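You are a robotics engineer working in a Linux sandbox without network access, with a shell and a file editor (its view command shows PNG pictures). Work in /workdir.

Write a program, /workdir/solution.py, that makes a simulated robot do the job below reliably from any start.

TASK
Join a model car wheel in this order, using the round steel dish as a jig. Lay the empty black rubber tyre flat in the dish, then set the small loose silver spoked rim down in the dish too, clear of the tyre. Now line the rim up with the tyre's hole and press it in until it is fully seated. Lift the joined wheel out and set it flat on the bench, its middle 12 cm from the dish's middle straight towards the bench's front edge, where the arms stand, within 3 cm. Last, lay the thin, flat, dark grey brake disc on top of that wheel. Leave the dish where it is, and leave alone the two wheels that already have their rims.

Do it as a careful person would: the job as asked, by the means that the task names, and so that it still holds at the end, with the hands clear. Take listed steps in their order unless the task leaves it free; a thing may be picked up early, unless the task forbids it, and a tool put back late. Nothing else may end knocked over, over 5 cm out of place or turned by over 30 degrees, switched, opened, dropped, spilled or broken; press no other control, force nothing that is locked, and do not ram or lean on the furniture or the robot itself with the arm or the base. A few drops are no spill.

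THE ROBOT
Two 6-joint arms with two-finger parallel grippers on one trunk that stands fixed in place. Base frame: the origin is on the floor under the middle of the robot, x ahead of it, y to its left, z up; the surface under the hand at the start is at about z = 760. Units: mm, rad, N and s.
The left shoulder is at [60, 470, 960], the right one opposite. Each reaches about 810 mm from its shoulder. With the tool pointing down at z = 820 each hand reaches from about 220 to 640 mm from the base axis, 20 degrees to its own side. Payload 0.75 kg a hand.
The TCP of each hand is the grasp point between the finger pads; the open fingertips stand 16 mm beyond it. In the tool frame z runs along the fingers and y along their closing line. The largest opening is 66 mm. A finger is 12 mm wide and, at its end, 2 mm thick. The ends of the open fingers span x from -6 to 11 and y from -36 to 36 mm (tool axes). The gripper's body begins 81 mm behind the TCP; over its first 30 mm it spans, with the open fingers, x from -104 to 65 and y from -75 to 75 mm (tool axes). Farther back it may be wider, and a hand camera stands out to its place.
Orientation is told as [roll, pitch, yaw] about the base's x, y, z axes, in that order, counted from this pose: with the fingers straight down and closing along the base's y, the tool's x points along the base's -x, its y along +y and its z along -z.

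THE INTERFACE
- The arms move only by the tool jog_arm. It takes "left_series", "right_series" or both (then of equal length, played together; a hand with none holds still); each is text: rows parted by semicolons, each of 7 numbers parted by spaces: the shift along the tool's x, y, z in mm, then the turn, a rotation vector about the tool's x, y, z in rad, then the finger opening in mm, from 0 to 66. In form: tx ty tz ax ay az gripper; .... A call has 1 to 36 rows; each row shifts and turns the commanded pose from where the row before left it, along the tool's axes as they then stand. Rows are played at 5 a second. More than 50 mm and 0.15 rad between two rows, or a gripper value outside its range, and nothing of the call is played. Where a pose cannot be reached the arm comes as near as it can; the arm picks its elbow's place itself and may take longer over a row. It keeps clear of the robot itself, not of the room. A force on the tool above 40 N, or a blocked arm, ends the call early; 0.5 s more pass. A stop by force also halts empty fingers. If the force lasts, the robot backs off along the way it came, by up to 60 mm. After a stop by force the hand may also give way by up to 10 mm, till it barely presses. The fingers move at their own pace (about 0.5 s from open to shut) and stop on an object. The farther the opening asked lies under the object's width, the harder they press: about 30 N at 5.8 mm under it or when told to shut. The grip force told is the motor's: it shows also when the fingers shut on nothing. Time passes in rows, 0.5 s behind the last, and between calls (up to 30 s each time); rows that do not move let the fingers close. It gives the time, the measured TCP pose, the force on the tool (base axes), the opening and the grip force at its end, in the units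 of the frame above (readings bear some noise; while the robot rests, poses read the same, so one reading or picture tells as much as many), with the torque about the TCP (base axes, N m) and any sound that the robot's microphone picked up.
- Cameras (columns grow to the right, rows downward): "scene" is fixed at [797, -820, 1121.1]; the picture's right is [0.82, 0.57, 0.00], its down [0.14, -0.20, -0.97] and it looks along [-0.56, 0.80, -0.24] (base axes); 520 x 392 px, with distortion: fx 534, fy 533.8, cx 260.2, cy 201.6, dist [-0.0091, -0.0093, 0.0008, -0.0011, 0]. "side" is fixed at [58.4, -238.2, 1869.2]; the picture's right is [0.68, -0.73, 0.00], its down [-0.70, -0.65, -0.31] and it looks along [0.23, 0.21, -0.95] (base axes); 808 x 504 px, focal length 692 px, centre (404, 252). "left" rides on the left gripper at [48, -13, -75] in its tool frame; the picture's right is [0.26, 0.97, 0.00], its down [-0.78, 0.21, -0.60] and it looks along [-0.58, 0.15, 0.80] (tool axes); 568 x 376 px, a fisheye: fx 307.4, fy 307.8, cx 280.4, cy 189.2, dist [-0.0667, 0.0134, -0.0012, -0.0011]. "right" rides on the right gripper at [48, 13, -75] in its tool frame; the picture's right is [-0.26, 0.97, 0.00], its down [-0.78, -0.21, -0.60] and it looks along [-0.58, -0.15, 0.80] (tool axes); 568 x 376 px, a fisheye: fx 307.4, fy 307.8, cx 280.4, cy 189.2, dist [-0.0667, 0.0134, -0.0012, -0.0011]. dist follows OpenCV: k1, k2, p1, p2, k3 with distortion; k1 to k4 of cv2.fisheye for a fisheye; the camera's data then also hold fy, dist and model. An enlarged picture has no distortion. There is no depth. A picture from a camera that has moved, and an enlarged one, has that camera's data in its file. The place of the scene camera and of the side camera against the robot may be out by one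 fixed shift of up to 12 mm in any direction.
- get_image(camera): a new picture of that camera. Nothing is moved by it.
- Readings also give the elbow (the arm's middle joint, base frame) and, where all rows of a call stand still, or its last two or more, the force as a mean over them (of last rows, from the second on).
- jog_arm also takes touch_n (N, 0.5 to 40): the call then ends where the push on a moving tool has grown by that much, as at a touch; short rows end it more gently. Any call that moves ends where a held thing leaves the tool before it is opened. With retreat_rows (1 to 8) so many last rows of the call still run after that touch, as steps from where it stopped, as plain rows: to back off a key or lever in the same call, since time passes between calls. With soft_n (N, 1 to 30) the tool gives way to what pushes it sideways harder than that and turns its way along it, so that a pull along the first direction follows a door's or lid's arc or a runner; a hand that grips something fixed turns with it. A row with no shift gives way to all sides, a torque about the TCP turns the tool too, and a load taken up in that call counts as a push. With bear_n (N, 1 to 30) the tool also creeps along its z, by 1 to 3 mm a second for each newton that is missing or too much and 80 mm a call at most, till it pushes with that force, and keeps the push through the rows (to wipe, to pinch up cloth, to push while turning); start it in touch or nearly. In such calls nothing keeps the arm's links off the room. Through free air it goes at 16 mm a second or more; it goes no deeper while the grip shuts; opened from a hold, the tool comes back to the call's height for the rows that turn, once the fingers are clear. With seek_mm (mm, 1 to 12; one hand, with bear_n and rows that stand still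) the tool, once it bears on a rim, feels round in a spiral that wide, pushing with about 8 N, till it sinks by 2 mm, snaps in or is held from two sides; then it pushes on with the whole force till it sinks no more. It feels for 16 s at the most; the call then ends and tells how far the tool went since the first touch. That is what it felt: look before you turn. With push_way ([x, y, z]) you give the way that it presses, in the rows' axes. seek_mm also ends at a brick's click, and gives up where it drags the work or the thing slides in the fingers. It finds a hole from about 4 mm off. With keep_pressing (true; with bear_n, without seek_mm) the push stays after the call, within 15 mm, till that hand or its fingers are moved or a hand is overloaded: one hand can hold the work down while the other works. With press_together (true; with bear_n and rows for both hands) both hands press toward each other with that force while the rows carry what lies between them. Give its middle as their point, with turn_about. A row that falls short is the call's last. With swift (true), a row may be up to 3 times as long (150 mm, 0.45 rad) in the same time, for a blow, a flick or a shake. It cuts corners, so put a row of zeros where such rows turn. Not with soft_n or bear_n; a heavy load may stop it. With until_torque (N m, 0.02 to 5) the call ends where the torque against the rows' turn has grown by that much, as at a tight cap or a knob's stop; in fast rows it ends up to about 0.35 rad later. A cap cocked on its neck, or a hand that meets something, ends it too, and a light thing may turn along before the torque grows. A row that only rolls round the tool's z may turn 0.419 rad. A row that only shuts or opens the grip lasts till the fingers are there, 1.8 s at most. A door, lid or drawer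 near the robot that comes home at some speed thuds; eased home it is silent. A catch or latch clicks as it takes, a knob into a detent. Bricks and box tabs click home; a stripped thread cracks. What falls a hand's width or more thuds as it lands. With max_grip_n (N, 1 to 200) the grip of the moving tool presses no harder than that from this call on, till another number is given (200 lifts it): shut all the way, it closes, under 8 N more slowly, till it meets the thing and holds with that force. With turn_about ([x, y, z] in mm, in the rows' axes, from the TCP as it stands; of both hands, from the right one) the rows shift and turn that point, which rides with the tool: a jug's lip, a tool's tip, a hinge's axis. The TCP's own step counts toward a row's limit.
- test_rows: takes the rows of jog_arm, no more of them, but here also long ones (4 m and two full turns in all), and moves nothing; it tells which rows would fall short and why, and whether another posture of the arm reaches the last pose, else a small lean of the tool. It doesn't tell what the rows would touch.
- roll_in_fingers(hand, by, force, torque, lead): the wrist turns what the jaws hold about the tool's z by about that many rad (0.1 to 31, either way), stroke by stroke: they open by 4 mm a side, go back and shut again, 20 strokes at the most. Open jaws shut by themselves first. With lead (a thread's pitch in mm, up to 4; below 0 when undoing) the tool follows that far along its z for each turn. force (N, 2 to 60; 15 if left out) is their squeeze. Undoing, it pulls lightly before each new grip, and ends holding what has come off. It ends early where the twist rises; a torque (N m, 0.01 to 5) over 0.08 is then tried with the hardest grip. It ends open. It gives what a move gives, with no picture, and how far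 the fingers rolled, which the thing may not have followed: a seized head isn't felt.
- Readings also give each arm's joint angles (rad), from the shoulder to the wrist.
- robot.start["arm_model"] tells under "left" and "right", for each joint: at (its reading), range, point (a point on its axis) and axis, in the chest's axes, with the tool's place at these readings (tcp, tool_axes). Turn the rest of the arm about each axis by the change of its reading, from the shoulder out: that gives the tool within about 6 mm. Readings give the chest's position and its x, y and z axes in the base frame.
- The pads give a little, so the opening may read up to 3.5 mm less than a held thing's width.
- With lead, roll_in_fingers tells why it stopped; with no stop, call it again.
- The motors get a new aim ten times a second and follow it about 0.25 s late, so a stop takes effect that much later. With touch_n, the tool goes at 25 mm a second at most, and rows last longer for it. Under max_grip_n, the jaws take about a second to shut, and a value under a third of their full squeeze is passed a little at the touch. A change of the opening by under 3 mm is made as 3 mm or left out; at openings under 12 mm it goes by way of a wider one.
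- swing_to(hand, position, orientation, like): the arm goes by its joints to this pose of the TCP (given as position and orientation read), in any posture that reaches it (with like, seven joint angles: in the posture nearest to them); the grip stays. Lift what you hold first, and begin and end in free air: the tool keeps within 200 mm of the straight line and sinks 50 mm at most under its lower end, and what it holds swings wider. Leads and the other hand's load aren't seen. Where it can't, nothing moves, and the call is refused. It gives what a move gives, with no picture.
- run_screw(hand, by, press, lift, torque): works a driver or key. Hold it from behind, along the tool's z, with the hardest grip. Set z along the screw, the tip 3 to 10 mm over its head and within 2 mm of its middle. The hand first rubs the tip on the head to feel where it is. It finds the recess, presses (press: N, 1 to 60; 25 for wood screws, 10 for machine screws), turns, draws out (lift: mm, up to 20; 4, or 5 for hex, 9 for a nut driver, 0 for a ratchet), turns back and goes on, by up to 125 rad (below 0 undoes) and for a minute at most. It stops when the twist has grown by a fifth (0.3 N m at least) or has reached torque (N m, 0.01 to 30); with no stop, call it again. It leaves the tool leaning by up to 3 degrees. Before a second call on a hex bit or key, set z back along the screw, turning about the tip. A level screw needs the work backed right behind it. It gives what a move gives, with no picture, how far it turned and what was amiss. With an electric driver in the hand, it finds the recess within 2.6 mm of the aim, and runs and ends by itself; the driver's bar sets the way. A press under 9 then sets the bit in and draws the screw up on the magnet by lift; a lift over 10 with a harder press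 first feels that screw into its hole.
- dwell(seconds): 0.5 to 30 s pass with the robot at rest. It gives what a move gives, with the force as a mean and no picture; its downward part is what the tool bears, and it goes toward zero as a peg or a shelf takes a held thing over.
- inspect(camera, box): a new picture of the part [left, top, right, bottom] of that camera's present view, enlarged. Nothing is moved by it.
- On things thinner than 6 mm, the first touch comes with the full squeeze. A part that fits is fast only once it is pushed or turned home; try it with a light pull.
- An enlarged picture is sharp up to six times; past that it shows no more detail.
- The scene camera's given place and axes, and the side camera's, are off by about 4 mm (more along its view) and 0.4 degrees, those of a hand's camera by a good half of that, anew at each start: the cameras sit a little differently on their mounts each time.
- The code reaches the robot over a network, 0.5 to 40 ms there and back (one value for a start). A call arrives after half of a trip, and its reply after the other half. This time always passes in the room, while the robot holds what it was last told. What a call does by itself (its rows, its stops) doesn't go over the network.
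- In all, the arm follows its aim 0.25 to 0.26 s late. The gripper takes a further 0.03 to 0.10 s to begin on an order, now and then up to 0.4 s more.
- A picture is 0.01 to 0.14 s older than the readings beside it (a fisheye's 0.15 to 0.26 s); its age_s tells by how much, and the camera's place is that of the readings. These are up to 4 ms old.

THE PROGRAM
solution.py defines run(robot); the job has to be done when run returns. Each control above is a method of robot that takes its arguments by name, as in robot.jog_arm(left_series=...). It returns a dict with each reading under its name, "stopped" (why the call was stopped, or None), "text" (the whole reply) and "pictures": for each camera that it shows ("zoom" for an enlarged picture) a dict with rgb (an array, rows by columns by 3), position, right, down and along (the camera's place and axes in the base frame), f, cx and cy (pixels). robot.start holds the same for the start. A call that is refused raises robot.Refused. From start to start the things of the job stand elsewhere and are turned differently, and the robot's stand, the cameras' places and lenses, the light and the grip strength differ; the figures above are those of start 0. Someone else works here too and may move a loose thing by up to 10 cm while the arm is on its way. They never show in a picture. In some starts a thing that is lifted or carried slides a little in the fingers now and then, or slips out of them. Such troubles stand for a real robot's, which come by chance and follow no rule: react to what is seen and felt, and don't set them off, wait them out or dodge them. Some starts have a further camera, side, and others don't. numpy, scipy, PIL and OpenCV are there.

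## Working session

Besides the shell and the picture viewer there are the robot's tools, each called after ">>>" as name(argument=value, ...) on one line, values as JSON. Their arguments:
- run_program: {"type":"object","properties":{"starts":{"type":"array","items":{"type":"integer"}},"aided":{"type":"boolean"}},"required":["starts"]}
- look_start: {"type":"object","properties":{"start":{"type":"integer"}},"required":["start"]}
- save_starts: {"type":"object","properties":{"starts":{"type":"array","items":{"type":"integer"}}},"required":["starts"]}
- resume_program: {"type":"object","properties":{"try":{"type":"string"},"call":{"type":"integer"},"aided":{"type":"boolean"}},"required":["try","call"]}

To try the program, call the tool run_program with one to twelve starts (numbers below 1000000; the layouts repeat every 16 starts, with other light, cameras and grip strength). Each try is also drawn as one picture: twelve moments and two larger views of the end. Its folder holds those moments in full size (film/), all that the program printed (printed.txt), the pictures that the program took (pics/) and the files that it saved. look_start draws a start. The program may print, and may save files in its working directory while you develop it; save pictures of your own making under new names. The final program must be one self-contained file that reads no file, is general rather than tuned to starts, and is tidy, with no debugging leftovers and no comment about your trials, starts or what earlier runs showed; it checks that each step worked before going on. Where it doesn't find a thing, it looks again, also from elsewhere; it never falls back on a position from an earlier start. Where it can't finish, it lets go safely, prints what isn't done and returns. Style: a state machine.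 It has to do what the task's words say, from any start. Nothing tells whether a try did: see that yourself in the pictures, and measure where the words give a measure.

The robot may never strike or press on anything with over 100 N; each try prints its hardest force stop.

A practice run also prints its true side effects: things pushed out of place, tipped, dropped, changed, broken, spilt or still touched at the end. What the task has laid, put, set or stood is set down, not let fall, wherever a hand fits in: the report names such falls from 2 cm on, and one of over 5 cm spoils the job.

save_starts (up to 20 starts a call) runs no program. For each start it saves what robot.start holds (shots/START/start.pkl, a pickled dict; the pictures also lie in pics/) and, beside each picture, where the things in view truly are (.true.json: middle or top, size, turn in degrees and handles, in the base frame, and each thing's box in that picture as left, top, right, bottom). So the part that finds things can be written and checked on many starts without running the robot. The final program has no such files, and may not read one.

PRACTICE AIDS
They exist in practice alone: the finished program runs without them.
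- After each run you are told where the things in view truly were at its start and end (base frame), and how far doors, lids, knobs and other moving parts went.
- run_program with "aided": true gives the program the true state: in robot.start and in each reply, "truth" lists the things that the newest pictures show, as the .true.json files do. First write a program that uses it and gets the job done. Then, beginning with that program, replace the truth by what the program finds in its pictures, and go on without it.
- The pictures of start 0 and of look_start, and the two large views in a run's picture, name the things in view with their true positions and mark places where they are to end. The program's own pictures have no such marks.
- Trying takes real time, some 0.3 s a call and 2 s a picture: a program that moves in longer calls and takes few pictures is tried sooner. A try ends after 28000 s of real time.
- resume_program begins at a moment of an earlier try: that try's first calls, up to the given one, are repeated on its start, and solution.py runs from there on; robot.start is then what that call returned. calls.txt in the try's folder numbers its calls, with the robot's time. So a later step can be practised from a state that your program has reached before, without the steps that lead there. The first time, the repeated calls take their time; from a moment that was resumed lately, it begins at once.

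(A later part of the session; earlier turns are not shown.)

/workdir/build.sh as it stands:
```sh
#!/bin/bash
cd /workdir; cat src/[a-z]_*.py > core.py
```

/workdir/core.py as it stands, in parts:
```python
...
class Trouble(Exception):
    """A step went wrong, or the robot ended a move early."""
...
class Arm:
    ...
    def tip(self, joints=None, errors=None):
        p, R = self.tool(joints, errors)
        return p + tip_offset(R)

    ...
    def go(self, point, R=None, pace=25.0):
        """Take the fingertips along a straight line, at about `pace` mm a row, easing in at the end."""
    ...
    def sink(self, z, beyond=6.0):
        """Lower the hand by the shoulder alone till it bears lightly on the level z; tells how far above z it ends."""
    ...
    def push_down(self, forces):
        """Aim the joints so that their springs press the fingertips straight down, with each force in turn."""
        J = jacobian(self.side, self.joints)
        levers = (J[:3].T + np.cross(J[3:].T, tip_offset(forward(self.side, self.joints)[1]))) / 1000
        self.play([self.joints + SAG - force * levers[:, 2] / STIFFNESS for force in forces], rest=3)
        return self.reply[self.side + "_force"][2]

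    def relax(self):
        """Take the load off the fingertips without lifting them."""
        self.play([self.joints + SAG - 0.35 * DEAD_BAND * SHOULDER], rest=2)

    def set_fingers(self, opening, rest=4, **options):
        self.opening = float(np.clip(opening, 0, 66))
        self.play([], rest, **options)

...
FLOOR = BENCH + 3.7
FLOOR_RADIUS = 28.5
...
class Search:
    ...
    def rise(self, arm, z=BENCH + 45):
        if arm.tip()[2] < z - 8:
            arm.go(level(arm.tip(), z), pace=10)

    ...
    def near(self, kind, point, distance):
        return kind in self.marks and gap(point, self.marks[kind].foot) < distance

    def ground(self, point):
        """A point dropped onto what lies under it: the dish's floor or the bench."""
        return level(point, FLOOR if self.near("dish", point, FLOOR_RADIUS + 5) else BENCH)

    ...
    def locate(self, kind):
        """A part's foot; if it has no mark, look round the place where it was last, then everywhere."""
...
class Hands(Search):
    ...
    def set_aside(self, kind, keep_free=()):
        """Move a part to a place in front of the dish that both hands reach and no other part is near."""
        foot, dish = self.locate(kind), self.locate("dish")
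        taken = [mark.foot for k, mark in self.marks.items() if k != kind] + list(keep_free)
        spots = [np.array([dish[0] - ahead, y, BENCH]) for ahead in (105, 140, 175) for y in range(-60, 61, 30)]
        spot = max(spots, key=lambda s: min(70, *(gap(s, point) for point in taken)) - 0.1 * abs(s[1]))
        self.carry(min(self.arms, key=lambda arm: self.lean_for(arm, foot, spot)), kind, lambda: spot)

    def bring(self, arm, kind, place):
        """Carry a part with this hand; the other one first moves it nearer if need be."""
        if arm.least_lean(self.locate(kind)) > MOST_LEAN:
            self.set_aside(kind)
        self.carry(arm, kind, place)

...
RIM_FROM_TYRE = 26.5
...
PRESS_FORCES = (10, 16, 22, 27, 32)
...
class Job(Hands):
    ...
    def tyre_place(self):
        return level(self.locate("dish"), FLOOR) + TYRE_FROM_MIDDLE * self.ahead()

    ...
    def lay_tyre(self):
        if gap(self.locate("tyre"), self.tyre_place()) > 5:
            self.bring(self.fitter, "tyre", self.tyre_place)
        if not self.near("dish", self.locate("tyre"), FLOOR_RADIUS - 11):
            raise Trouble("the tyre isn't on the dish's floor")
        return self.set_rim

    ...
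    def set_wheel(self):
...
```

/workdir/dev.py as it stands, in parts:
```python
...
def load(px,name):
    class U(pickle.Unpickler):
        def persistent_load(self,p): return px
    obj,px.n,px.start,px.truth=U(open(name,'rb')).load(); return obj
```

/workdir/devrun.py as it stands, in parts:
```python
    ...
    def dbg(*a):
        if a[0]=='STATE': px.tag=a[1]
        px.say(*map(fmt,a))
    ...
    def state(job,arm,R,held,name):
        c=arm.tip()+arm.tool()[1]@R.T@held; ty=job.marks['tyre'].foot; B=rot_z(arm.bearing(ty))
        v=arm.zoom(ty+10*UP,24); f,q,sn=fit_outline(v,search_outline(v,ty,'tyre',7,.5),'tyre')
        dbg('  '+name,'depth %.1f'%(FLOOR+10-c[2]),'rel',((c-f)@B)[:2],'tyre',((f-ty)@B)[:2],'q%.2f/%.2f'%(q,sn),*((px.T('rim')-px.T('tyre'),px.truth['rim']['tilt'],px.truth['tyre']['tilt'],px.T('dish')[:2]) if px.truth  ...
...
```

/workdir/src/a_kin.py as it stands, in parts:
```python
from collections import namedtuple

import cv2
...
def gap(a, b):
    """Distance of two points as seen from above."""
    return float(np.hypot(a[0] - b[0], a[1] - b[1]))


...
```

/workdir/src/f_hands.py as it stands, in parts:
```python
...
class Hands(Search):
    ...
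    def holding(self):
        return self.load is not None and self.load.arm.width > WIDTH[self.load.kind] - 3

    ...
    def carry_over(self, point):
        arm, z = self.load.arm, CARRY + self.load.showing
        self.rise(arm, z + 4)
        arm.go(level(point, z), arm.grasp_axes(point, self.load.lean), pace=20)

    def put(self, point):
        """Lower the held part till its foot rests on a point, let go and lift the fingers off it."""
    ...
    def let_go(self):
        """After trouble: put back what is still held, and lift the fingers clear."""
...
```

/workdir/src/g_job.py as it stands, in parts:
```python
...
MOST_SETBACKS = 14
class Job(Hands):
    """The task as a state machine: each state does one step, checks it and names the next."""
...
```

```bash
cd /workdir && cat src/f_hands.py src/g_job.py
```

```text
# ------------------------------------------------------------------ handling

WIDTH = {"tyre": 25.6, "rim": 14.1, "disc": 12.5}
CARRY = BENCH + 28
MOST_LEAN = np.radians(33)

# A held part: where it was taken from, the hand's lean then, and how far it hangs below the fingertips.
Load = namedtuple("Load", "arm kind origin lean showing")


class Hands(Search):
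    """Picks parts up and sets them down, checking each stage."""

    def __init__(self, robot):
        super().__init__(robot)
        self.load = None

    def hover(self, arm, kind, R, heights):
        """Close in on a part from above, looking at it again from each height; gives its foot."""
        mark, count = self.marks[kind], len(self.map.sightings)
        self.use(arm)
        if gap(arm.tip(), mark.foot) > 12:
            self.rise(arm, CARRY + 6)
        for height in heights:
            arm.go(mark.foot + height * UP, R)
            seen = measure(arm, kind, mark.foot, 8 if height > 25 else 4)
            if not seen:
                self.lose(kind, mark.foot)
                self.map.forget(count)
                raise Trouble(f"the {kind} isn't where it was")
            self.map.sight(arm, seen[0], mark, seen[1], 0.25)
            self.map.fit()
        return mark.foot

    def check_dish(self, arm):
        """With the hand over the dish, take note of where the dish is now."""
        if self.near("dish", arm.tip(), 40):
            dish = self.marks["dish"].foot
            seen = measure(arm, "dish", dish, 10)
            if not seen:
                self.lose("dish", dish)
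                raise Trouble("the dish isn't where it was")
            self.record(arm, "dish", *seen, gate=2, spread=0.5)

    def touch_down(self, arm, point, R):
        """Bring the fingertips down lightly on a point; tells how far above it they came to rest."""
        arm.go(point + 5 * arm.slope(point), R, pace=10)
        arm.line_up(point, 0.9)
        rest = arm.sink(point[2], 5)
        dbg("  down", arm.tip() - point, (arm.slack() * 1000).round())
        return rest

    def straddle(self, arm, kind, R):
        """Lower the open fingers round a part till they rest on what it lies on; gives its foot."""
        room = 12 if self.marks[kind].foot[2] == BENCH else 9 if self.marks[kind].foot[2] == FLOOR else 6
        arm.opening = WIDTH[kind] + room
        foot = self.hover(arm, kind, R, (40, 15))
        rest = self.touch_down(arm, foot, R)
        if rest < -3.5:
            rest = arm.sink(foot[2] - 4, 5)
        if rest < 3:
            self.map.touch(arm, foot[2])
            self.map.fit()
        arm.relax()
        seen = measure(arm, kind, foot, 4, clarity=0.25)
        if not seen or gap(seen[1], arm.tip()) > 3.5 or rest > 5:
            self.lose(kind, foot)
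            raise Trouble(f"the fingers didn't come down round the {kind}")
        return seen[1]

    def grip(self, arm, kind, foot, lean, leeway=2.0):
        arm.set_fingers(WIDTH[kind] - 5)
        dbg("  grip", kind, arm.width)
        self.lose(kind, foot)
        if abs(arm.width - WIDTH[kind]) > leeway:
            arm.set_fingers(max(arm.width, WIDTH[kind]) + 7)
            raise Trouble(f"the fingers missed the {kind}")
        self.load = Load(arm, kind, foot, lean, max(arm.tip()[2] - foot[2], 0))

    def holding(self):
        return self.load is not None and self.load.arm.width > WIDTH[self.load.kind] - 3

    def hanging(self):
        """The way from the fingertips to the held part's foot, as the camera sees it."""
        arm, kind = self.load[:2]
        if not self.holding():
            raise Trouble(f"the {kind} has slipped out of the fingers")
        guess = arm.tip() - self.load.showing * UP
        seen = measure(arm, kind, guess, 3.5, clarity=0.2)
        return (seen[1] if seen else guess) - arm.tip()

    def pick(self, arm, kind, lean):
        R = arm.grasp_axes(self.marks[kind].foot, lean)
        self.grip(arm, kind, self.straddle(arm, kind, R), lean)
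        arm.go(level(arm.tip(), CARRY), R, pace=10)

    def carry_over(self, point):
        arm, z = self.load.arm, CARRY + self.load.showing
        self.rise(arm, z + 4)
        arm.go(level(point, z), arm.grasp_axes(point, self.load.lean), pace=20)

    def put(self, point):
        """Lower the held part till its foot rests on a point, let go and lift the fingers off it."""
        arm, kind = self.load[:2]
        R = arm.grasp_axes(point, self.load.lean)
        if self.touch_down(arm, point - self.hanging(), R) < -3.5:
            arm.sink(point[2] - 4, 5)
        arm.relax()
        self.last_seen[kind], self.load = point, None
        arm.set_fingers(arm.width + 7)
        arm.go(level(arm.tip(), BENCH + 40), R, pace=10)

    def confirm(self, arm, kind, point):
        """Check that a part lies flat near a point, and mark it."""
        seen = measure(arm, kind, point, 6)
        if not seen:
            raise Trouble(f"the {kind} doesn't lie flat where it was put")
        self.record(arm, kind, *seen)

    def lean_for(self, arm, *points):
        return max(arm.least_lean(point) for point in points)

    def carry(self, arm, kind, place):
        """Move a part to where `place()` says, which is asked anew as the picture of things improves."""
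        lean = self.lean_for(arm, self.locate(kind), place())
        if lean > 1.2 * MOST_LEAN:
            raise Trouble(f"the {kind} lies out of reach")
        dbg("carry", kind, arm.side, self.marks[kind].foot, place(), lean * 57.3)
        self.pick(arm, kind, lean)
        self.check_dish(arm)
        self.carry_over(place())
        self.check_dish(arm)
        point = place()
        self.put(point)
        self.confirm(arm, kind, point)

    def set_aside(self, kind, keep_free=()):
        """Move a part to a place in front of the dish that both hands reach and no other part is near."""
        foot, dish = self.locate(kind), self.locate("dish")
        taken = [mark.foot for k, mark in self.marks.items() if k != kind] + list(keep_free)
        spots = [np.array([dish[0] - ahead, y, BENCH]) for ahead in (105, 140, 175) for y in range(-60, 61, 30)]
        spot = max(spots, key=lambda s: min(70, *(gap(s, point) for point in taken)) - 0.1 * abs(s[1]))
        self.carry(min(self.arms, key=lambda arm: self.lean_for(arm, foot, spot)), kind, lambda: spot)

    def bring(self, arm, kind, place):
        """Carry a part with this hand; the other one first moves it nearer if need be."""
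        if arm.least_lean(self.locate(kind)) > MOST_LEAN:
            self.set_aside(kind)
        self.carry(arm, kind, place)

    def let_go(self):
        """After trouble: put back what is still held, and lift the fingers clear."""
        if self.load:
            self.last_seen[self.load.kind] = self.load.arm.tip()
        if self.holding():
            self.carry_over(self.load.origin)
            self.put(self.load.origin)
        self.load = None
        for arm in self.arms:
            self.rise(arm)


# ----------------------------------------------------------------------- job

TYRE_FROM_MIDDLE = 12.0
RIM_FROM_TYRE = 26.5
GOAL_FROM_DISH = np.array([-120.0, 0.0, 0.0])
RIM_SHOWING = 5.2
RIM_TILT = np.radians(10)
PRESS_FORCES = (10, 16, 22, 27, 32)
MOST_SETBACKS = 14


class Job(Hands):
    """The task as a state machine: each state does one step, checks it and names the next."""

    def __init__(self, robot):
        super().__init__(robot)
        self.robot = robot
        self.fitter = None
        self.presses = 0
        self.joined = False

    # The tyre lies on the dish's far side as the fitting hand points, and the rim on its near side.

    def ahead(self):
        return self.fitter.grasp_axes(self.locate("dish"), 0)[:, 0]

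    def tyre_place(self):
        return level(self.locate("dish"), FLOOR) + TYRE_FROM_MIDDLE * self.ahead()

    def rim_place(self):
        return self.locate("tyre") - RIM_FROM_TYRE * self.ahead()

    def goal(self):
        return self.locate("dish") + GOAL_FROM_DISH

    def jig_lean(self, elbow):
        return min(self.fitter.least_lean(self.locate("tyre"), elbow), MOST_LEAN)

    def hub_offset(self, arm):
        """How far the rim's spoked face lies from the middle of the tyre under the hand."""
        tyre = self.marks["tyre"].foot
        hub = measure(arm, "rim", tyre + 1.5 * UP, 4)
        return gap(hub[1], tyre) if hub else np.inf

    def grip_rim_high(self, lean):
        """Grip the rim by its upper part; gives the height at which the fingertips felt the dish's floor."""
        arm = self.fitter
        foot = self.straddle(arm, "rim", arm.grasp_axes(self.locate("tyre"), lean))
        floor = arm.tip()[2]
        point = level(foot, floor + RIM_SHOWING)
        for _ in range(15):
            dbg("  settle", point - arm.tip())
            if abs(point[2] - arm.tip()[2]) < 0.8 and gap(point, arm.tip()) < 1.3:
                break
            arm.nudge(point - arm.tip())
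        self.grip(arm, "rim", foot, lean)
        return floor

    def hook_in(self, R):
        """Dip the tilted rim's low edge into the hole, draw the tyre along by it till the two are centred,
        then set the rim upright and lower it till the fingertips rest on the tyre."""
        arm, tyre = self.fitter, self.locate("tyre")
        arm.go(tyre + (TYRE_HEIGHT + self.load.showing + 7) * UP, R, pace=8)
        hanging = self.hanging()
        self.lose("tyre", tyre)
        self.confirm(arm, "tyre", tyre)
        hole = self.marks["tyre"].foot + TYRE_HEIGHT * UP
        left = rot_z(arm.bearing(hole))[:, 1]
        way = np.sign((self.locate("dish") - hole) @ left)
        tilt = Rotation.from_rotvec(np.cross(UP, way * left) * RIM_TILT).as_matrix()
        point = hole - 1.7 * way * left - tilt @ hanging
        dbg("hook", way, self.load.showing, hanging)
        arm.go(point + 5 * arm.slope(point), tilt @ R, pace=10)
        arm.line_up(point, 0.6)
        arm.sink(point[2] - 1, 4)
        for _ in range(2):
            arm.sweep(4.5 * way)
            if arm.sink(point[2] - 3, 4) < 0:
                break
        upright = arm.tip() + tilt @ hanging - hanging
        arm.go(upright - 3 * arm.slope(upright), R, pace=10)
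        arm.sink(hole[2] - 1, 4)
        self.marks["tyre"] = Mark("tyre", level(arm.tip() + hanging, FLOOR))

    # States

    def look_round(self):
        self.survey()
        dish, tyre, rim, disc = (self.locate(kind) for kind in ("dish", "tyre", "rim", "disc"))
        dbg("survey", dish, tyre, rim, disc, [(a.errors[:6] * 57.3, a.errors[6:]) for a in self.arms])

        def strain(arm):
            far_side = dish + TYRE_FROM_MIDDLE * arm.grasp_axes(dish, 0)[:, 0]
            return max(arm.least_lean(far_side, elbow=1.1), min(self.lean_for(arm, tyre, rim), MOST_LEAN))

        self.fitter = min(self.arms, key=strain)
        return self.lay_tyre

    def lay_tyre(self):
        if gap(self.locate("tyre"), self.tyre_place()) > 5:
            self.bring(self.fitter, "tyre", self.tyre_place)
        if not self.near("dish", self.locate("tyre"), FLOOR_RADIUS - 11):
            raise Trouble("the tyre isn't on the dish's floor")
        return self.set_rim

    def set_rim(self):
        if gap(self.locate("rim"), self.rim_place()) > 3:
            self.bring(self.fitter, "rim", self.rim_place)
        if self.near("tyre", self.locate("rim"), RIM_FROM_TYRE - 3.5):
            raise Trouble("the rim isn't clear of the tyre")
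        dbg_truth("set")
        return self.insert_rim

    def insert_rim(self):
        arm = self.fitter
        floor = self.grip_rim_high(self.jig_lean(elbow=1.1))
        R = arm.tool()[1]
        arm.heard = ""
        for _ in range(5):
            arm.go(level(arm.tip(), FLOOR + TYRE_HEIGHT + self.load.showing + 7), R, pace=8)
            self.hook_in(R)
            dbg("height", arm.tip()[2] - floor)
            if arm.tip()[2] < floor + TYRE_HEIGHT + 0.7:
                arm.relax()
                self.load = None
                arm.set_fingers(WIDTH["rim"] + 5)
                self.rise(arm, FLOOR + 30)
                dbg_truth("released")
                return self.inspect_jig
        raise Trouble("the rim doesn't find the hole")

    def inspect_jig(self):
        """See how far the work in the dish has got."""
        arm, tyre = self.fitter, self.locate("tyre")
        if tyre[2] < FLOOR:
            return self.lay_tyre
        self.marks["tyre"] = Mark("tyre", tyre)
        arm.opening = WIDTH["tyre"] + 12
        tyre = self.hover(arm, "tyre", arm.grasp_axes(tyre, self.jig_lean(elbow=1.25)), (30,))
        if self.hub_offset(arm) < 1.5:
            return self.press_rim
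        view = arm.look()
        filled = darkness(view, tyre, "tyre", 0, 6) > 1.3 * darkness(view, tyre, "tyre", 10, 12)
        return self.free_rim if filled else self.lay_tyre

    def free_rim(self):
        """Lift out a rim that sits askew in the tyre's mouth and set it down beside the tyre again."""
        arm, tyre, lean = self.fitter, self.locate("tyre"), self.jig_lean(elbow=1.1)
        point = tyre + (TYRE_HEIGHT + 2) * UP
        arm.opening = WIDTH["rim"] + 14
        arm.go(point + 2 * UP, arm.grasp_axes(tyre, lean), pace=8)
        for _ in range(8):
            if np.linalg.norm(point - arm.tip()) > 1.3:
                arm.nudge(point - arm.tip())
        self.grip(arm, "rim", level(self.rim_place(), point[2] - 4), lean, leeway=3.5)
        self.load = self.load._replace(origin=self.rim_place())
        self.let_go()
        return self.inspect_jig

    def press_rim(self):
        arm, tyre = self.fitter, self.locate("tyre")
        arm.set_fingers(0)
        if self.touch_down(arm, tyre + TYRE_HEIGHT * UP, None) > 3.5:
            self.rise(arm, FLOOR + 30)
            return self.free_rim
        self.presses += 1
        try:
            for force in PRESS_FORCES:
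                snapped = "snap" in arm.heard
                arm.push_down((force - 3, force + 2 * (self.presses - 1)))
                dbg("press", force, arm.reply[arm.side + "_force"], arm.tip() - tyre, arm.heard)
                if snapped:
                    break
        except Trouble:
            dbg("press stopped", arm.heard)
            pass
        arm.relax()
        self.rise(arm, FLOOR + 30)
        dbg_truth("pressed")
        self.joined = "snap" in arm.heard or self.presses > 3
        self.marks["tyre"] = Mark("tyre", level(arm.tip(), FLOOR))
        return self.set_wheel if self.joined else self.inspect_jig

    def set_wheel(self):
        if gap(self.locate("tyre"), self.goal()) > 12:
            if self.near("disc", self.goal(), 38):
                self.set_aside("disc", [self.goal()])
            self.bring(self.fitter, "tyre", self.goal)
            if self.hub_offset(self.fitter) > 1.5 and not self.near("disc", self.locate("tyre"), 10):
                self.joined = False
                raise Trouble("the rim didn't come along with the tyre")
        dbg_truth("wheel")
        return self.lay_disc

    def lay_disc(self):
        disc, wheel = self.locate("disc"), self.locate("tyre")
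        if gap(disc, wheel) > 3:
            arm = min(self.arms, key=lambda a: (self.lean_for(a, disc, wheel), gap(disc, shoulder(a.side))))
            lean = self.lean_for(arm, disc, wheel)
            if lean > MOST_LEAN:
                self.set_aside("disc")
                return self.lay_disc
            self.pick(arm, "disc", lean)
            top = self.hover(arm, "tyre", arm.grasp_axes(wheel, lean), (CARRY - BENCH,)) + TYRE_HEIGHT * UP
            self.put(top)
            self.confirm(arm, "disc", top)
        dbg_truth("disc")
        return self.check_all

    def check_all(self):
        """Look at the wheel, the disc and the dish as they lie now."""
        arm = next(arm for arm in self.arms if arm not in self.parked)
        wheel, dish = self.locate("tyre"), self.locate("dish")
        arm.opening = 50.0
        self.marks["tyre"] = Mark("tyre", wheel)
        wheel = self.hover(arm, "tyre", arm.grasp_axes(wheel, max(arm.least_lean(wheel), 0.4)), (40,))
        self.lose("disc", wheel)
        self.confirm(arm, "disc", wheel + TYRE_HEIGHT * UP)
        self.lose("dish", dish)
        dbg("final", self.marks["disc"].foot - wheel, wheel - self.goal())
        if gap(wheel, self.goal()) > 20 or not self.near("disc", wheel, 4):
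            raise Trouble("the wheel or the disc lies off its place")
        return None

    def recover(self, state):
        """Let go, and name the state that takes the job up again."""
        try:
            self.let_go()
        except (Trouble, self.robot.Refused) as trouble:
            print(f"Letting go: {trouble}")
        if self.joined:
            return self.set_wheel
        return state if state in (self.look_round, self.lay_tyre) else self.inspect_jig

    def run(self):
        state, setbacks = self.look_round, 0
        while state and setbacks < MOST_SETBACKS:
            try:
                dbg("STATE", state.__name__)
                state = state()
            except (Trouble, self.robot.Refused) as trouble:
                print(f"{state.__name__}: {trouble}")
                dbg("TROUBLE", trouble)
                dbg_truth("trouble")
                setbacks += 1
                state = self.recover(state)
        for arm in self.arms:
            self.park(arm)
        print(f"Not done: the job stopped at '{state.__name__}'." if state else "Done.")


def run(robot):
    Job(robot).run()
```

```bash
cd /workdir && sed -n '/lay_disc/,$p' runs/017_start5/log.txt | head -80; cat dev.py; cat summ.py
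```

```text
[141] STATE lay_disc
[143]    measure disc [-3.8 -4.5 0.0] 0.00 1.00
[143] TROUBLE the disc isn't where it was
[143]   truth trouble rim-tyre [0.0 0.0 0.0] disc-tyre [55.0 -123.0 -3.0] tyre-dish [-118.0 0.0 -3.0] dish [474.0 31.0 768.0] tilt (0 0 0)
[143] STATE set_wheel
[143]   truth wheel rim-tyre [0.0 0.0 0.0] disc-tyre [55.0 -123.0 -3.0] tyre-dish [-118.0 0.0 -3.0] dish [474.0 31.0 768.0] tilt (0 0 0)
[143] STATE lay_disc
[145] look left [380.0 170.0 880.0] True ((tyre [353.0 33.0]))
[147] look left [440.0 260.0 860.0] True ((tyre [353.0 32.0]) (rim [602.0 344.0]) (rim [502.0 208.0]) (rim [488.0 206.0]))
[149] look left [400.0 100.0 890.0] True ((tyre [353.0 33.0]) (rim [552.0 179.0]) (dish [471.0 34.0]))
[151] look left [300.0 270.0 870.0] True ()
[153] look left [470.0 90.0 830.0] True ((disc [408.0 -91.0]) (rim [408.0 -88.0]) (dish [471.0 34.0]))
[154]    measure disc [-0.3 0.3 0.0] 0.70 1.00
[157]    measure disc [-1.0 -4.5 0.0] 0.00 1.00
[157] TROUBLE the disc isn't where it was
[157]   truth trouble rim-tyre [0.0 0.0 0.0] disc-tyre [22.0 -42.0 -3.0] tyre-dish [-118.0 0.0 -3.0] dish [474.0 31.0 768.0] tilt (0 0 0)
[157] STATE set_wheel
[157]   truth wheel rim-tyre [0.0 0.0 0.0] disc-tyre [22.0 -42.0 -3.0] tyre-dish [-118.0 0.0 -3.0] dish [474.0 31.0 768.0] tilt (0 0 0)
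[157] STATE lay_disc
[159] look right [400.0 -100.0 890.0] True ((tyre [352.0 33.0]) (disc [374.0 -8.0]) (rim [375.0 -10.0]))
[160]    measure disc [0.3 -0.9 0.0] 0.64 1.00
[163]    measure disc [-0.4 0.4 0.0] 0.68 1.00
[165]    measure disc [0.0 0.1 0.0] 0.79 1.00
[169]   down [1.1 -0.4 0.4] [-2.0 34.0 1.0 -3.0 4.0 3.0]
[171]    measure disc [0.5 0.1 0.0] 0.88 1.00
[172]   grip disc 11.80
[176]    measure tyre [-0.2 -0.4 0.0] 0.68 0.74
[177]    measure bore [-0.2 0.5 0.0] 0.92
[179]   down [0.3 -0.0 -1.0] [-1.0 27.0 8.0 -1.0 -5.0 -1.0]
[183]    measure bore [-1.5 0.2 0.0] 1.08
[183]   truth disc rim-tyre [0.0 0.0 0.0] disc-tyre [0.0 0.0 6.0] tyre-dish [-119.0 0.0 -3.0] dish [474.0 31.0 768.0] tilt (0 0 0)
[183] STATE check_all
[185]    measure tyre [0.1 -0.6 0.0] 1.00 1.00
[186]    measure bore [-0.8 0.2 0.0] 1.37
[188] look left [510.0 70.0 880.0] True ((rim [499.0 164.0]) (rim [445.0 54.0]) (dish [471.0 34.0]))
[188]    measure dish [0.0 0.0 0.0] 0.83 0.83
[188] final [-0.8 0.2 10.0] [0.9 -1.4 0.0]
import pickle,copy,numpy as np,sys
np.set_printoptions(linewidth=200,suppress=True,precision=2)
N=dict(tyre='front model tyre',rim='front silver model wheel',dish='steel parts dish',disc='grey brake disc')
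class Proxy:
    """logs every call"""
    def __init__(s,robot,n0=0):
        s._r=robot; s.start=robot.start; s.Refused=robot.Refused; s.log=[]; s.pics=[]; s.n=n0; s.tag=''; s.truth={}; s.arms={}
        s._t(robot.start); s.out=open('log.txt','w')
    def _t(s,r):
        for t in r.get('truth') or []:
            for k,n in N.items():
                if t['name']==n: s.truth[k]=t
    def T(s,k): return np.array(s.truth[k]['centre'],float)
    def say(s,*a): print('[%d]'%s.n,*a,file=s.out,flush=True)
    def __getattr__(s,name):
        if name.startswith('__'): raise AttributeError(name)
        f=getattr(s._r,name)
        def call(**kw):
            r=f(**kw); s.n+=1; s._t(r)
            e=dict(n=s.n,name=name,kw=kw,tag=s.tag,r={k:v for k,v in r.items() if k not in('pictures','truth')},truth=copy.deepcopy(s.truth))
            s.log.append(e)
            for c,p in (r.get('pictures') or {}).items():
                a=s.arms.get(kw.get('camera'))
                st=dict(joints=a.joints,errors=a.errors.copy(),eye=a.eye.copy(),eye_axes=a.eye_axes,width=a.width,side=a.side) if a else None
                s.pics.append(dict(pic=p,tag='%d %s'%(s.n,s.tag),n=s.n,arm=st,truth=e['truth']))
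            return r
        return call
    def save(s):
        pickle.dump(s.log,open('log.pkl','wb')); pickle.dump(s.pics,open('pics.pkl','wb'))
def dump(obj,px,name):
    class P(pickle.Pickler):
        def persistent_id(self,o): return 'robot' if o is px else None
    with open(name,'wb') as f: P(f).dump((obj,px.n,px.start,px.truth))
def load(px,name):
    class U(pickle.Unpickler):
        def persistent_load(self,p): return px
    obj,px.n,px.start,px.truth=U(open(name,'rb')).load(); return obj
import sys,glob,re,pickle
for d in sorted(glob.glob('runs/%s_start*'%sys.argv[1]),key=lambda s:int(s.split('start')[1])):
    L=open(d+'/log.txt').read().split('\n'); f=lambda k:[l for l in L if k in l]
    T=f('truth'); last=re.sub(r'\.0\b','',T[-1].split('truth')[1]) if T else ''
    print('==',d.split('start')[1],'fitter',(f('carry rim') or ['? ? ? ?'])[-1].split()[3],'h',[l.split()[-1] for l in f('] height')],'press',[l.split()[2]+('s' if 'snap' in l else '') for l in f('] press')],last,re.sub(r'^\[\d+\] ','',(f('] final') or [''])[-1]))
    for i,l in enumerate(L):
        if 'TROUBLE' in l: print('    ',l[:90].replace('stopped in row ','row '),'|',[x for x in L[:i] if 'STATE' in x][-1].split()[-1])
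```

```bash
cd /workdir && python3 - <<'EOF'
import re
p='src/f_hands.py'; s=open(p).read()
old=s[s.index('    def let_go(self):'):]
new='''    def let_go(self):
        """After trouble: put back what is still held, and lift the fingers clear."""
        if self.load:
            self.last_seen[self.load.kind] = self.load.arm.tip()
        if self.holding():
            self.carry_over(self.load.origin)
            self.put(self.load.origin)
        self.load = None
        for arm in self.arms:
            self.rise(arm)

    def release_here(self):
        """The last resort: lower a held part straight down, open the fingers there and lift them."""
        if self.holding():
            arm, kind = self.load[:2]
            arm.sink(self.ground(arm.tip())[2] + self.load.showing, 4)
            arm.relax()
            self.last_seen[kind], self.load = arm.tip(), None
            arm.set_fingers(arm.width + 7)
        self.let_go()
'''
s=s.replace(old,new); open(p,'w').write(s)

p='src/g_job.py'; s=open(p).read()
old=s[s.index('    def recover(self, state):'):]
new='''    # Running the states

    def attempt(self, action, *arguments):
        """Tells whether an action ran through without trouble."""
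        try:
            action(*arguments)
        except (Trouble, self.robot.Refused) as trouble:
            print(f"{action.__name__}: {trouble}")
            dbg("TROUBLE", trouble)
            dbg_truth("trouble")
            return False
        return True

    def step(self):
        dbg("STATE", self.state.__name__)
        self.state = self.state()

    def recover(self):
        """Let go, and go back to the state that takes the job up again."""
        any(self.attempt(action) for action in (self.let_go, self.let_go, self.release_here))
        if self.joined:
            self.state = self.set_wheel
        elif self.state not in (self.look_round, self.lay_tyre):
            self.state = self.inspect_jig

    def run(self):
        setbacks = 0
        for _ in range(MOST_STEPS):
            if self.state and setbacks < MOST_SETBACKS and not self.attempt(self.step):
                setbacks += 1
                self.recover()
        for arm in self.arms:
            self.attempt(self.park, arm)
        print("Not done: " + "; ".join(TASKS[self.done:]) + "." if self.state else "Done.")


def run(robot):
    Job(robot).run()
'''
s=s.replace(old,new)
open(p,'w').write(s)
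EOF
grep -n "heard" /workdir/runs/017_start0/calls.txt | head -3; sed -n 1,12p /workdir/runs/017_start0/calls.txt | cut -c1-200; tail -3 /workdir/runs/017_start0/calls.txt | cut -c1-200
```

```text
1 7.5 s jog_arm
2 14.3 s jog_arm
3 14.3 s inspect
4 16.3 s jog_arm
5 16.3 s get_image
6 16.4 s inspect
7 16.5 s inspect
8 16.6 s inspect
9 19.5 s jog_arm
10 19.5 s get_image
11 19.7 s inspect
12 21.4 s jog_arm
169 224.9 s jog_arm
170 224.9 s get_image
171 229.5 s jog_arm
```

```bash
cd /workdir && python3 - <<'EOF'
p='src/g_job.py'; s=open(p).read()
s=s.replace('''MOST_SETBACKS = 14
''','''MOST_SETBACKS = 14
MOST_STEPS = 80
TASKS = ("laying the tyre in the dish", "setting the rim beside it", "pressing the rim in",
         "setting the wheel on the bench", "laying the disc on the wheel")
''')
s=s.replace('''        self.fitter = None
        self.presses = 0
        self.joined = False
''','''        self.state = self.look_round
        self.done = 0
        self.fitter = None
        self.presses = 0
        self.joined = False
''')
s=s.replace('''    def lay_tyre(self):
        if gap(self.locate("tyre"), self.tyre_place()) > 5:
            self.bring(self.fitter, "tyre", self.tyre_place)
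        if not self.near("dish", self.locate("tyre"), FLOOR_RADIUS - 11):
            raise Trouble("the tyre isn't on the dish's floor")
        return self.set_rim
''','''    def lay_tyre(self):
        self.done = 0
        if gap(self.locate("tyre"), self.tyre_place()) > 5:
            if gap(self.locate("rim"), self.tyre_place()) < RIM_FROM_TYRE - 3.5:
                self.set_aside("rim")
            self.bring(self.fitter, "tyre", self.tyre_place)
        if not self.near("dish", self.locate("tyre"), FLOOR_RADIUS - 11):
            raise Trouble("the tyre isn't on the dish's floor")
        self.done = 1
        return self.set_rim
''')
s=s.replace('''        dbg_truth("set")
        return self.insert_rim
''','''        dbg_truth("set")
        self.done = 2
        return self.insert_rim
''')
s=s.replace('''    def set_wheel(self):
        if gap''','''    def set_wheel(self):
        self.done = 3
        if gap''')
s=s.replace('''        dbg_truth("wheel")
        return self.lay_disc
''','''        dbg_truth("wheel")
        self.done = 4
        return self.lay_disc
''')
old=s[s.index('        self.presses += 1\n'):s.index('        arm.relax()\n        self.rise(arm, FLOOR + 30)\n        dbg_truth("pressed")')]
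new='''        self.presses += 1
        with suppress(Trouble):  # a stop by force means that the press is hard enough
            for force in PRESS_FORCES:
                snapped = "snap" in arm.heard
                arm.push_down((force - 3, force + 2 * (self.presses - 1)))
                dbg("press", force, arm.reply[arm.side + "_force"], arm.tip() - tyre, arm.heard)
                if snapped:
                    break
'''
s=s.replace(old,new)
open(p,'w').write(s)
p='src/a_kin.py'; s=open(p).read()
s=s.replace('from collections import namedtuple\n','''"""Joins a model wheel in a steel dish, sets it on the bench and lays the brake disc on it.

The hand cameras find the parts. Their sightings and the fingertips' touches also tell how far the
soft arms truly lie from their readings. The class Job at the end holds the state machine.
Lengths are in mm, angles in rad and forces in N; a part's foot is the middle of its underside.
"""

from collections import namedtuple
from contextlib import suppress
''')
open(p,'w').write(s)
EOF
cat > final.sh <<'EOF'
#!/bin/bash
# strips the dev lines and writes the self-contained program
cd /workdir; ./build.sh
python3 - <<'PY'
import re
s=open('core.py').read()
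s=''.join(l for l in s.splitlines(True) if not re.match(r'\s*dbg\w*\(',l))
s=re.sub(r'\n*\n(# -{10,} \w+\n)',r'\n\n\n\1',s)
assert 'dbg' not in s
compile(s,'solution.py','exec')
open('solution.py','w').write(s.rstrip('\n')+'\n')
PY
python3 -m pyflakes solution.py 2>/dev/null; wc solution.py
EOF
cat > dev.sh <<'EOF'
#!/bin/bash
cd /workdir; ./build.sh; printf 'import sys; sys.path.insert(0,"/workdir")\nimport devrun\ndef run(robot): devrun.go(robot)\n' > solution.py
EOF
chmod +x final.sh dev.sh; cat solution.py; ./final.sh
```

```text
import sys; sys.path.insert(0,'/workdir')
import devrun
def run(robot): devrun.go(robot)
 1297  6939 56655 solution.py
```

>>> run_program(starts=[8,9], aided=false)

```text
start 8: the program ran to its end; ended at 422 s after 316 calls; force stops 0; side effects: none; picture: runs/018_start8/film.png
truly, at the start (base frame, mm): front model tyre middle [342.0, 35.0, 765.0], turned -12.0 degrees; steel parts dish middle [465.0, 24.0, 768.0], turned -90.0 degrees; front silver model wheel middle [390.0, 150.0, 764.0], turned -90.0 degrees; bench front strip top [315.0, 100.0, 760.0], turned -90.0 degrees; grey brake disc middle [367.0, -185.0, 762.0], turned 113.0 degrees; red cabin tub middle [506.0, 152.0, 771.0], turned -70.0 degrees; steel tweezers middle [456.0, -200.0, 764.0], turned -90.0 degrees; tweezers leaf middle [451.0, -200.0, 763.0], turned to -0.0 degrees (shut 0.0, open 4.0); small clear bag middle [630.0, 88.0, 763.0]; red car seat middle [625.0, 301.0, 771.0], turned -150.0 degrees; left-hand red intake duct middle [647.0, 265.0, 765.0], turned -52.0 degrees; red headlamp cover pair middle [658.0, 75.0, 761.0], turned -99.0 degrees; toothpick middle [687.0, 80.0, 766.0], turned -171.0 degrees; toothpick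 middle [698.0, 136.0, 761.0], turned -100.0 degrees; red dashboard middle [693.0, 66.0, 769.0], turned -169.0 degrees; black rear subframe middle [727.0, 91.0, 762.0], turned -110.0 degrees
truly, at the end (base frame, mm): front model tyre middle [353.0, 18.0, 765.0], turned -9.0 degrees; steel parts dish middle [471.0, 22.0, 768.0], turned -90.0 degrees; front silver model wheel middle [353.0, 18.0, 765.0], turned -104.0 degrees; bench front strip top [315.0, 100.0, 760.0], turned -90.0 degrees; grey brake disc middle [354.0, 18.0, 771.0], turned 129.0 degrees; tweezers leaf middle [451.0, -200.0, 763.0], turned to -0.0 degrees (shut 0.0, open 4.0); steel tweezers middle [456.0, -200.0, 764.0], turned -90.0 degrees; grey sanding stick middle [465.0, 500.0, 762.0], turned -86.0 degrees; kit box lid middle [595.0, -382.0, 780.0], turned 0.0 degrees; red cabin tub middle [506.0, 152.0, 771.0], turned -70.0 degrees; red car seat middle [625.0, 301.0, 771.0], turned -150.0 degrees; clear window piece middle [438.0, -639.0, 767.0], turned -170.0 degrees; open kit box middle [385.0, -665.0, 784.0], turned 180.0 degrees; left-hand red intake duct middle [647.0, 265.0, 765.0], turned -52.0 degrees; rear silver model wheel middle [413.0, -687.0, 767.0], turned -90.0 degrees; rear model tyre middle [413.0, -687.0, 767.0], turned -90.0 degrees
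truly, parts that move: tweezers leaf turns from 0 (shut) to 4 (open) degrees: -0 at the start, -0 to -0 on the way, -0 at the end
step: the fingers didn't come down round the tyre
step: the fingers didn't come down round the tyre
step: the fingers didn't come down round the tyre
step: the fingers didn't come down round the tyre
step: the fingers didn't come down round the tyre
step: the fingers didn't come down round the tyre
step: the fingers didn't come down round the tyre
step: the fingers didn't come down round the tyre
step: the fingers didn't come down round the tyre
step: the fingers didn't come down round the tyre
step: the fingers didn't come down round the tyre
Done.

start 9: the program ran to its end; ended at 256 s after 191 calls; force stops 0; side effects: none; picture: runs/018_start9/film.png
truly, at the start (base frame, mm): front model tyre middle [378.0, 44.0, 765.0], turned 159.0 degrees; steel parts dish middle [484.0, 23.0, 768.0], turned -90.0 degrees; front silver model wheel middle [390.0, 200.0, 764.0], turned -90.0 degrees; bench front strip top [315.0, 150.0, 760.0], turned -90.0 degrees; grey brake disc middle [296.0, -30.0, 762.0], turned -162.0 degrees; steel tweezers middle [456.0, -150.0, 764.0], turned -90.0 degrees; tweezers leaf middle [451.0, -150.0, 763.0], turned to -0.0 degrees (shut 0.0, open 4.0); red cabin tub middle [506.0, 202.0, 771.0], turned -70.0 degrees; small clear bag middle [630.0, 138.0, 763.0]; red car seat middle [625.0, 351.0, 771.0], turned -150.0 degrees; red headlamp cover pair middle [658.0, 125.0, 761.0], turned -99.0 degrees; left-hand red intake duct middle [647.0, 315.0, 765.0], turned -52.0 degrees; black chassis pan middle [667.0, -5.0, 770.0], turned -90.0 degrees; toothpick middle [687.0, 130.0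, 766.0], turned -171.0 degrees; red dashboard middle [693.0, 116.0, 769.0], turned -169.0 degrees; kit box lid middle [595.0, -332.0, 780.0], turned 0.0 degrees
truly, at the end (base frame, mm): front model tyre middle [364.0, 23.0, 765.0], turned 148.0 degrees; steel parts dish middle [483.0, 26.0, 768.0], turned -91.0 degrees; front silver model wheel middle [364.0, 23.0, 765.0], turned -109.0 degrees; bench front strip top [315.0, 150.0, 760.0], turned -90.0 degrees; grey brake disc middle [364.0, 23.0, 771.0], turned -155.0 degrees; tweezers leaf middle [451.0, -150.0, 763.0], turned to -0.0 degrees (shut 0.0, open 4.0); red cabin tub middle [506.0, 202.0, 771.0], turned -70.0 degrees; grey sanding stick middle [465.0, 550.0, 762.0], turned -86.0 degrees; steel tweezers middle [456.0, -150.0, 764.0], turned -90.0 degrees; kit box lid middle [595.0, -332.0, 780.0], turned 0.0 degrees; clear window piece middle [438.0, -589.0, 767.0], turned -170.0 degrees; open kit box middle [385.0, -615.0, 784.0], turned 180.0 degrees; red car seat middle [625.0, 351.0, 771.0], turned -150.0 degrees; red body shell middle [345.0, -661.0, 782.0], turned -92.0 degrees; rear silver model wheel middle [413.0, -637.0, 767.0], turned -90.0 degrees; rear model tyre middle [413.0, -637.0, 767.0], turned -90.0 degrees
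truly, parts that move: tweezers leaf turns from 0 (shut) to 4 (open) degrees: -0 at the start, -0 to -0 on the way, -0 at the end
step: the fingers didn't come down round the tyre
Done.
```

```bash
cd /workdir && ls runs/018_start8 runs/018_start8/pics | head -30; ls runs/018_start8/pics | wc -l; cat runs/018_start8/calls.txt | awk '{printf "%s:%s ", $1, substr($4,1,3)}' | cut -c1-2500; head -c 300 solution.py
```

```text
runs/018_start8:
calls.txt
film
film.png
pics
printed.txt
solution.py

runs/018_start8/pics:
000_left.json
000_left.png
000_right.json
000_right.png
000_scene.json
000_scene.png
000_side.json
000_side.png
005_zoom.json
005_zoom.png
007_left.json
007_left.png
008_zoom.json
008_zoom.png
009_zoom.json
009_zoom.png
010_zoom.json
010_zoom.png
013_left.json
013_left.png
014_zoom.json
250
1:jog 2:jog 3:ins 4:jog 5:get 6:ins 7:ins 8:ins 9:jog 10:get 11:ins 12:ins 13:jog 14:get 15:ins 16:ins 17:jog 18:get 19:ins 20:ins 21:jog 22:get 23:ins 24:jog 25:jog 26:ins 27:jog 28:get 29:ins 30:jog 31:get 32:ins 33:ins 34:ins 35:jog 36:get 37:ins 38:jog 39:get 40:ins 41:ins 42:jog 43:get 44:ins 45:ins 46:jog 47:jog 48:ins 49:jog 50:ins 51:jog 52:jog 53:jog 54:jog 55:ins 56:jog 57:jog 58:jog 59:get 60:ins 61:jog 62:jog 63:jog 64:jog 65:jog 66:ins 67:jog 68:ins 69:jog 70:ins 71:jog 72:jog 73:jog 74:jog 75:ins 76:jog 77:jog 78:jog 79:get 80:ins 81:jog 82:jog 83:jog 84:jog 85:jog 86:jog 87:jog 88:jog 89:ins 90:jog 91:ins 92:jog 93:ins 94:jog 95:jog 96:jog 97:ins 98:jog 99:jog 100:jog 101:jog 102:jog 103:ins 104:ins 105:jog 106:jog 107:jog 108:jog 109:jog 110:jog 111:jog 112:jog 113:jog 114:jog 115:ins 116:ins 117:jog 118:jog 119:jog 120:jog 121:jog 122:jog 123:jog 124:jog 125:jog 126:jog 127:ins 128:jog 129:ins 130:jog 131:jog 132:jog 133:ins 134:jog 135:jog 136:get 137:ins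 138:jog 139:ins 140:jog 141:ins 142:jog 143:jog 144:jog 145:jog 146:ins 147:jog 148:jog 149:get 150:ins 151:jog 152:ins 153:jog 154:ins 155:jog 156:jog 157:jog 158:jog 159:ins 160:jog 161:jog 162:get 163:ins 164:jog 165:ins 166:jog 167:ins 168:jog 169:jog 170:jog 171:jog 172:ins 173:jog 174:jog 175:get 176:ins 177:jog 178:ins 179:jog 180:ins 181:jog 182:jog 183:jog 184:jog 185:ins 186:jog 187:jog 188:get 189:ins 190:jog 191:ins 192:jog 193:ins 194:jog 195:jog 196:jog 197:jog 198:ins 199:jog 200:jog 201:get 202:ins 203:jog 204:ins 205:jog 206:ins 207:jog 208:jog 209:jog 210:jog 211:ins 212:jog 213:jog 214:get 215:ins 216:jog 217:ins 218:jog 219:ins 220:jog 221:jog 222:jog 223:jog 224:jog 225:jog 226:ins 227:jog 228:jog 229:get 230:ins 231:jog 232:ins 233:jog 234:ins 235:jog 236:jog 237:jog 238:ins 239:jog 240:jog 241:get 242:ins 243:jog 244:ins 245:jog 246:ins 247:jog 248:jog 249:jog 250:ins 251:jog 252:jog 253:get 254:ins 255:jog 256:ins 257:jog 258:ins 259:jog 260:jog 261:jog 262:ins 263:jog 264:jog 265:get 266:ins 267:jog 268:ins 269:jog 270:ins 271:jog 272:jog 273:jog 274:jog 275:jog 276:ins 277:jog 278:jog 279:get 280:jog 281:jog 282:ins 283:jog 284:jog 285:jog 286:jog 287:jog 288:ins 289:ins 290:jog 291:jog 292:ins 293:jog 294:ins 295:jog 296:jog 297:jog 298:ins 299:jog 300:jog 301:jog 302:ins 303:ins 304:jog 305:jog 306:jog 307:jog 308:jog 309:jog 310:ins 311:jog 312:ins 313:ins 314:jog 315:get 316:jog 
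"""Joins a model wheel in a steel dish, sets it on the bench and lays the brake disc on it.

The hand cameras find the parts. Their sightings and the fingertips' touches also tell how far the
soft arms truly lie from their readings. The class Job at the end holds the state machine.
Lengths are in mm
```

View /workdir/runs/018_start8/film.png

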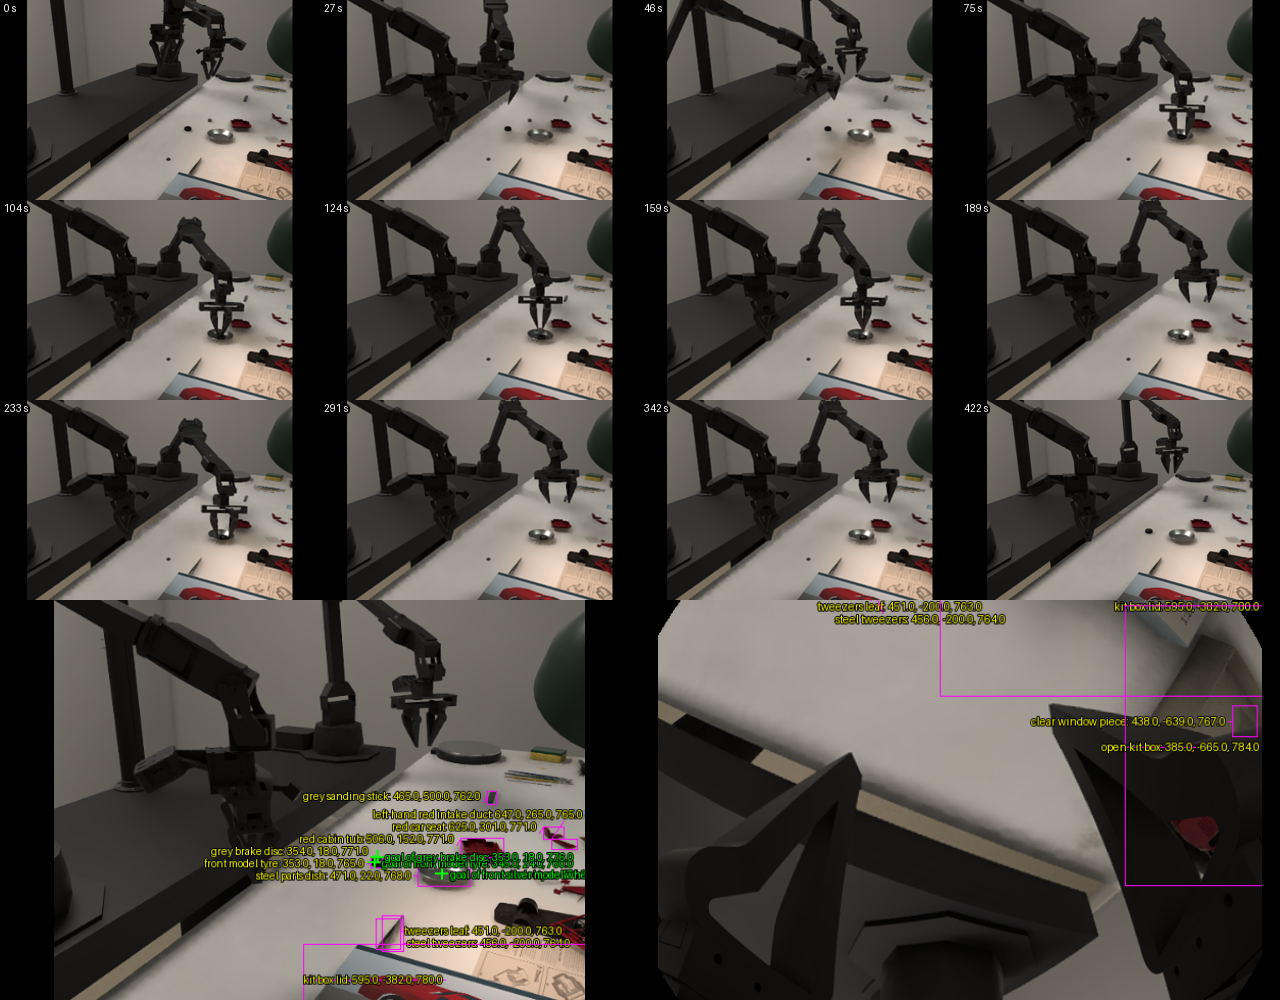

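```bash
cd /workdir && ls runs/018_start8/pics/*.png | xargs -n1 basename | tr '\n' ' ' | cut -c1-2200; echo; cat mont.py
```

```text
000_left.png 000_right.png 000_scene.png 000_side.png 005_zoom.png 007_left.png 008_zoom.png 009_zoom.png 010_zoom.png 013_left.png 014_zoom.png 015_zoom.png 017_left.png 018_zoom.png 019_zoom.png 021_left.png 022_zoom.png 023_zoom.png 026_left.png 027_zoom.png 031_zoom.png 033_right.png 034_zoom.png 036_right.png 037_zoom.png 038_zoom.png 039_zoom.png 042_right.png 043_zoom.png 045_right.png 046_zoom.png 047_zoom.png 050_right.png 051_zoom.png 052_zoom.png 056_zoom.png 058_zoom.png 064_zoom.png 069_left.png 070_zoom.png 077_zoom.png 080_zoom.png 082_zoom.png 088_zoom.png 093_left.png 094_zoom.png 104_zoom.png 107_zoom.png 109_zoom.png 114_zoom.png 121_zoom.png 122_zoom.png 135_zoom.png 136_zoom.png 149_zoom.png 151_zoom.png 156_zoom.png 159_left.png 160_zoom.png 162_zoom.png 165_zoom.png 170_zoom.png 174_left.png 175_zoom.png 177_zoom.png 179_zoom.png 185_zoom.png 188_left.png 189_zoom.png 191_zoom.png 194_zoom.png 199_zoom.png 203_left.png 204_zoom.png 206_zoom.png 208_zoom.png 214_zoom.png 217_left.png 218_zoom.png 220_zoom.png 222_zoom.png 228_zoom.png 231_left.png 232_zoom.png 234_zoom.png 237_zoom.png 242_zoom.png 245_left.png 246_zoom.png 249_zoom.png 251_zoom.png 258_zoom.png 262_left.png 263_zoom.png 265_zoom.png 267_zoom.png 271_zoom.png 275_left.png 276_zoom.png 278_zoom.png 280_zoom.png 284_zoom.png 288_left.png 289_zoom.png 291_zoom.png 293_zoom.png 297_zoom.png 301_left.png 302_zoom.png 304_zoom.png 306_zoom.png 312_zoom.png 316_left.png 319_zoom.png 325_zoom.png 326_zoom.png 330_zoom.png 332_zoom.png 336_zoom.png 340_zoom.png 341_zoom.png 349_zoom.png 351_zoom.png 352_zoom.png 354_right.png 

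import sys,cv2,numpy as np
def mont(files,out,cols=3,w=520,h=None,gamma=1.0,labels=None):
    ims=[]
    for k,f in enumerate(files):
        im=cv2.imread(f) if isinstance(f,str) else f
        H=h or w
        s=min(w/im.shape[1],H/im.shape[0]); im=cv2.resize(im,None,fx=s,fy=s,interpolation=cv2.INTER_AREA if s<1 else cv2.INTER_CUBIC)
        if gamma!=1: im=(255*(im/255.)**gamma).astype(np.uint8)
        c=np.zeros((H,w,3),np.uint8); c[:im.shape[0],:im.shape[1]]=im[:H,:w]
        lab=labels[k] if labels else (f.split('/')[-1] if isinstance(f,str) else '')
        cv2.putText(c,lab,(4,14),0,0.45,(0,255,255),1); ims.append(c)
    while len(ims)%cols: ims.append(np.zeros_like(ims[0]))
    cv2.imwrite(out,np.vstack([np.hstack(ims[i:i+cols]) for i in range(0,len(ims),cols)]))
if __name__=='__main__':
    mont(sys.argv[4:],'v/m.png',int(sys.argv[1]),int(sys.argv[2]),gamma=float(sys.argv[3]))
```

```bash
cd /workdir && P=runs/018_start8/pics; python3 mont.py 4 300 0.7 $(for n in 165 170 179 185 199 214 228 242 258 271 297 312; do echo $P/${n}_zoom.png; done); ./dev.sh
```

```text
(no output)
```

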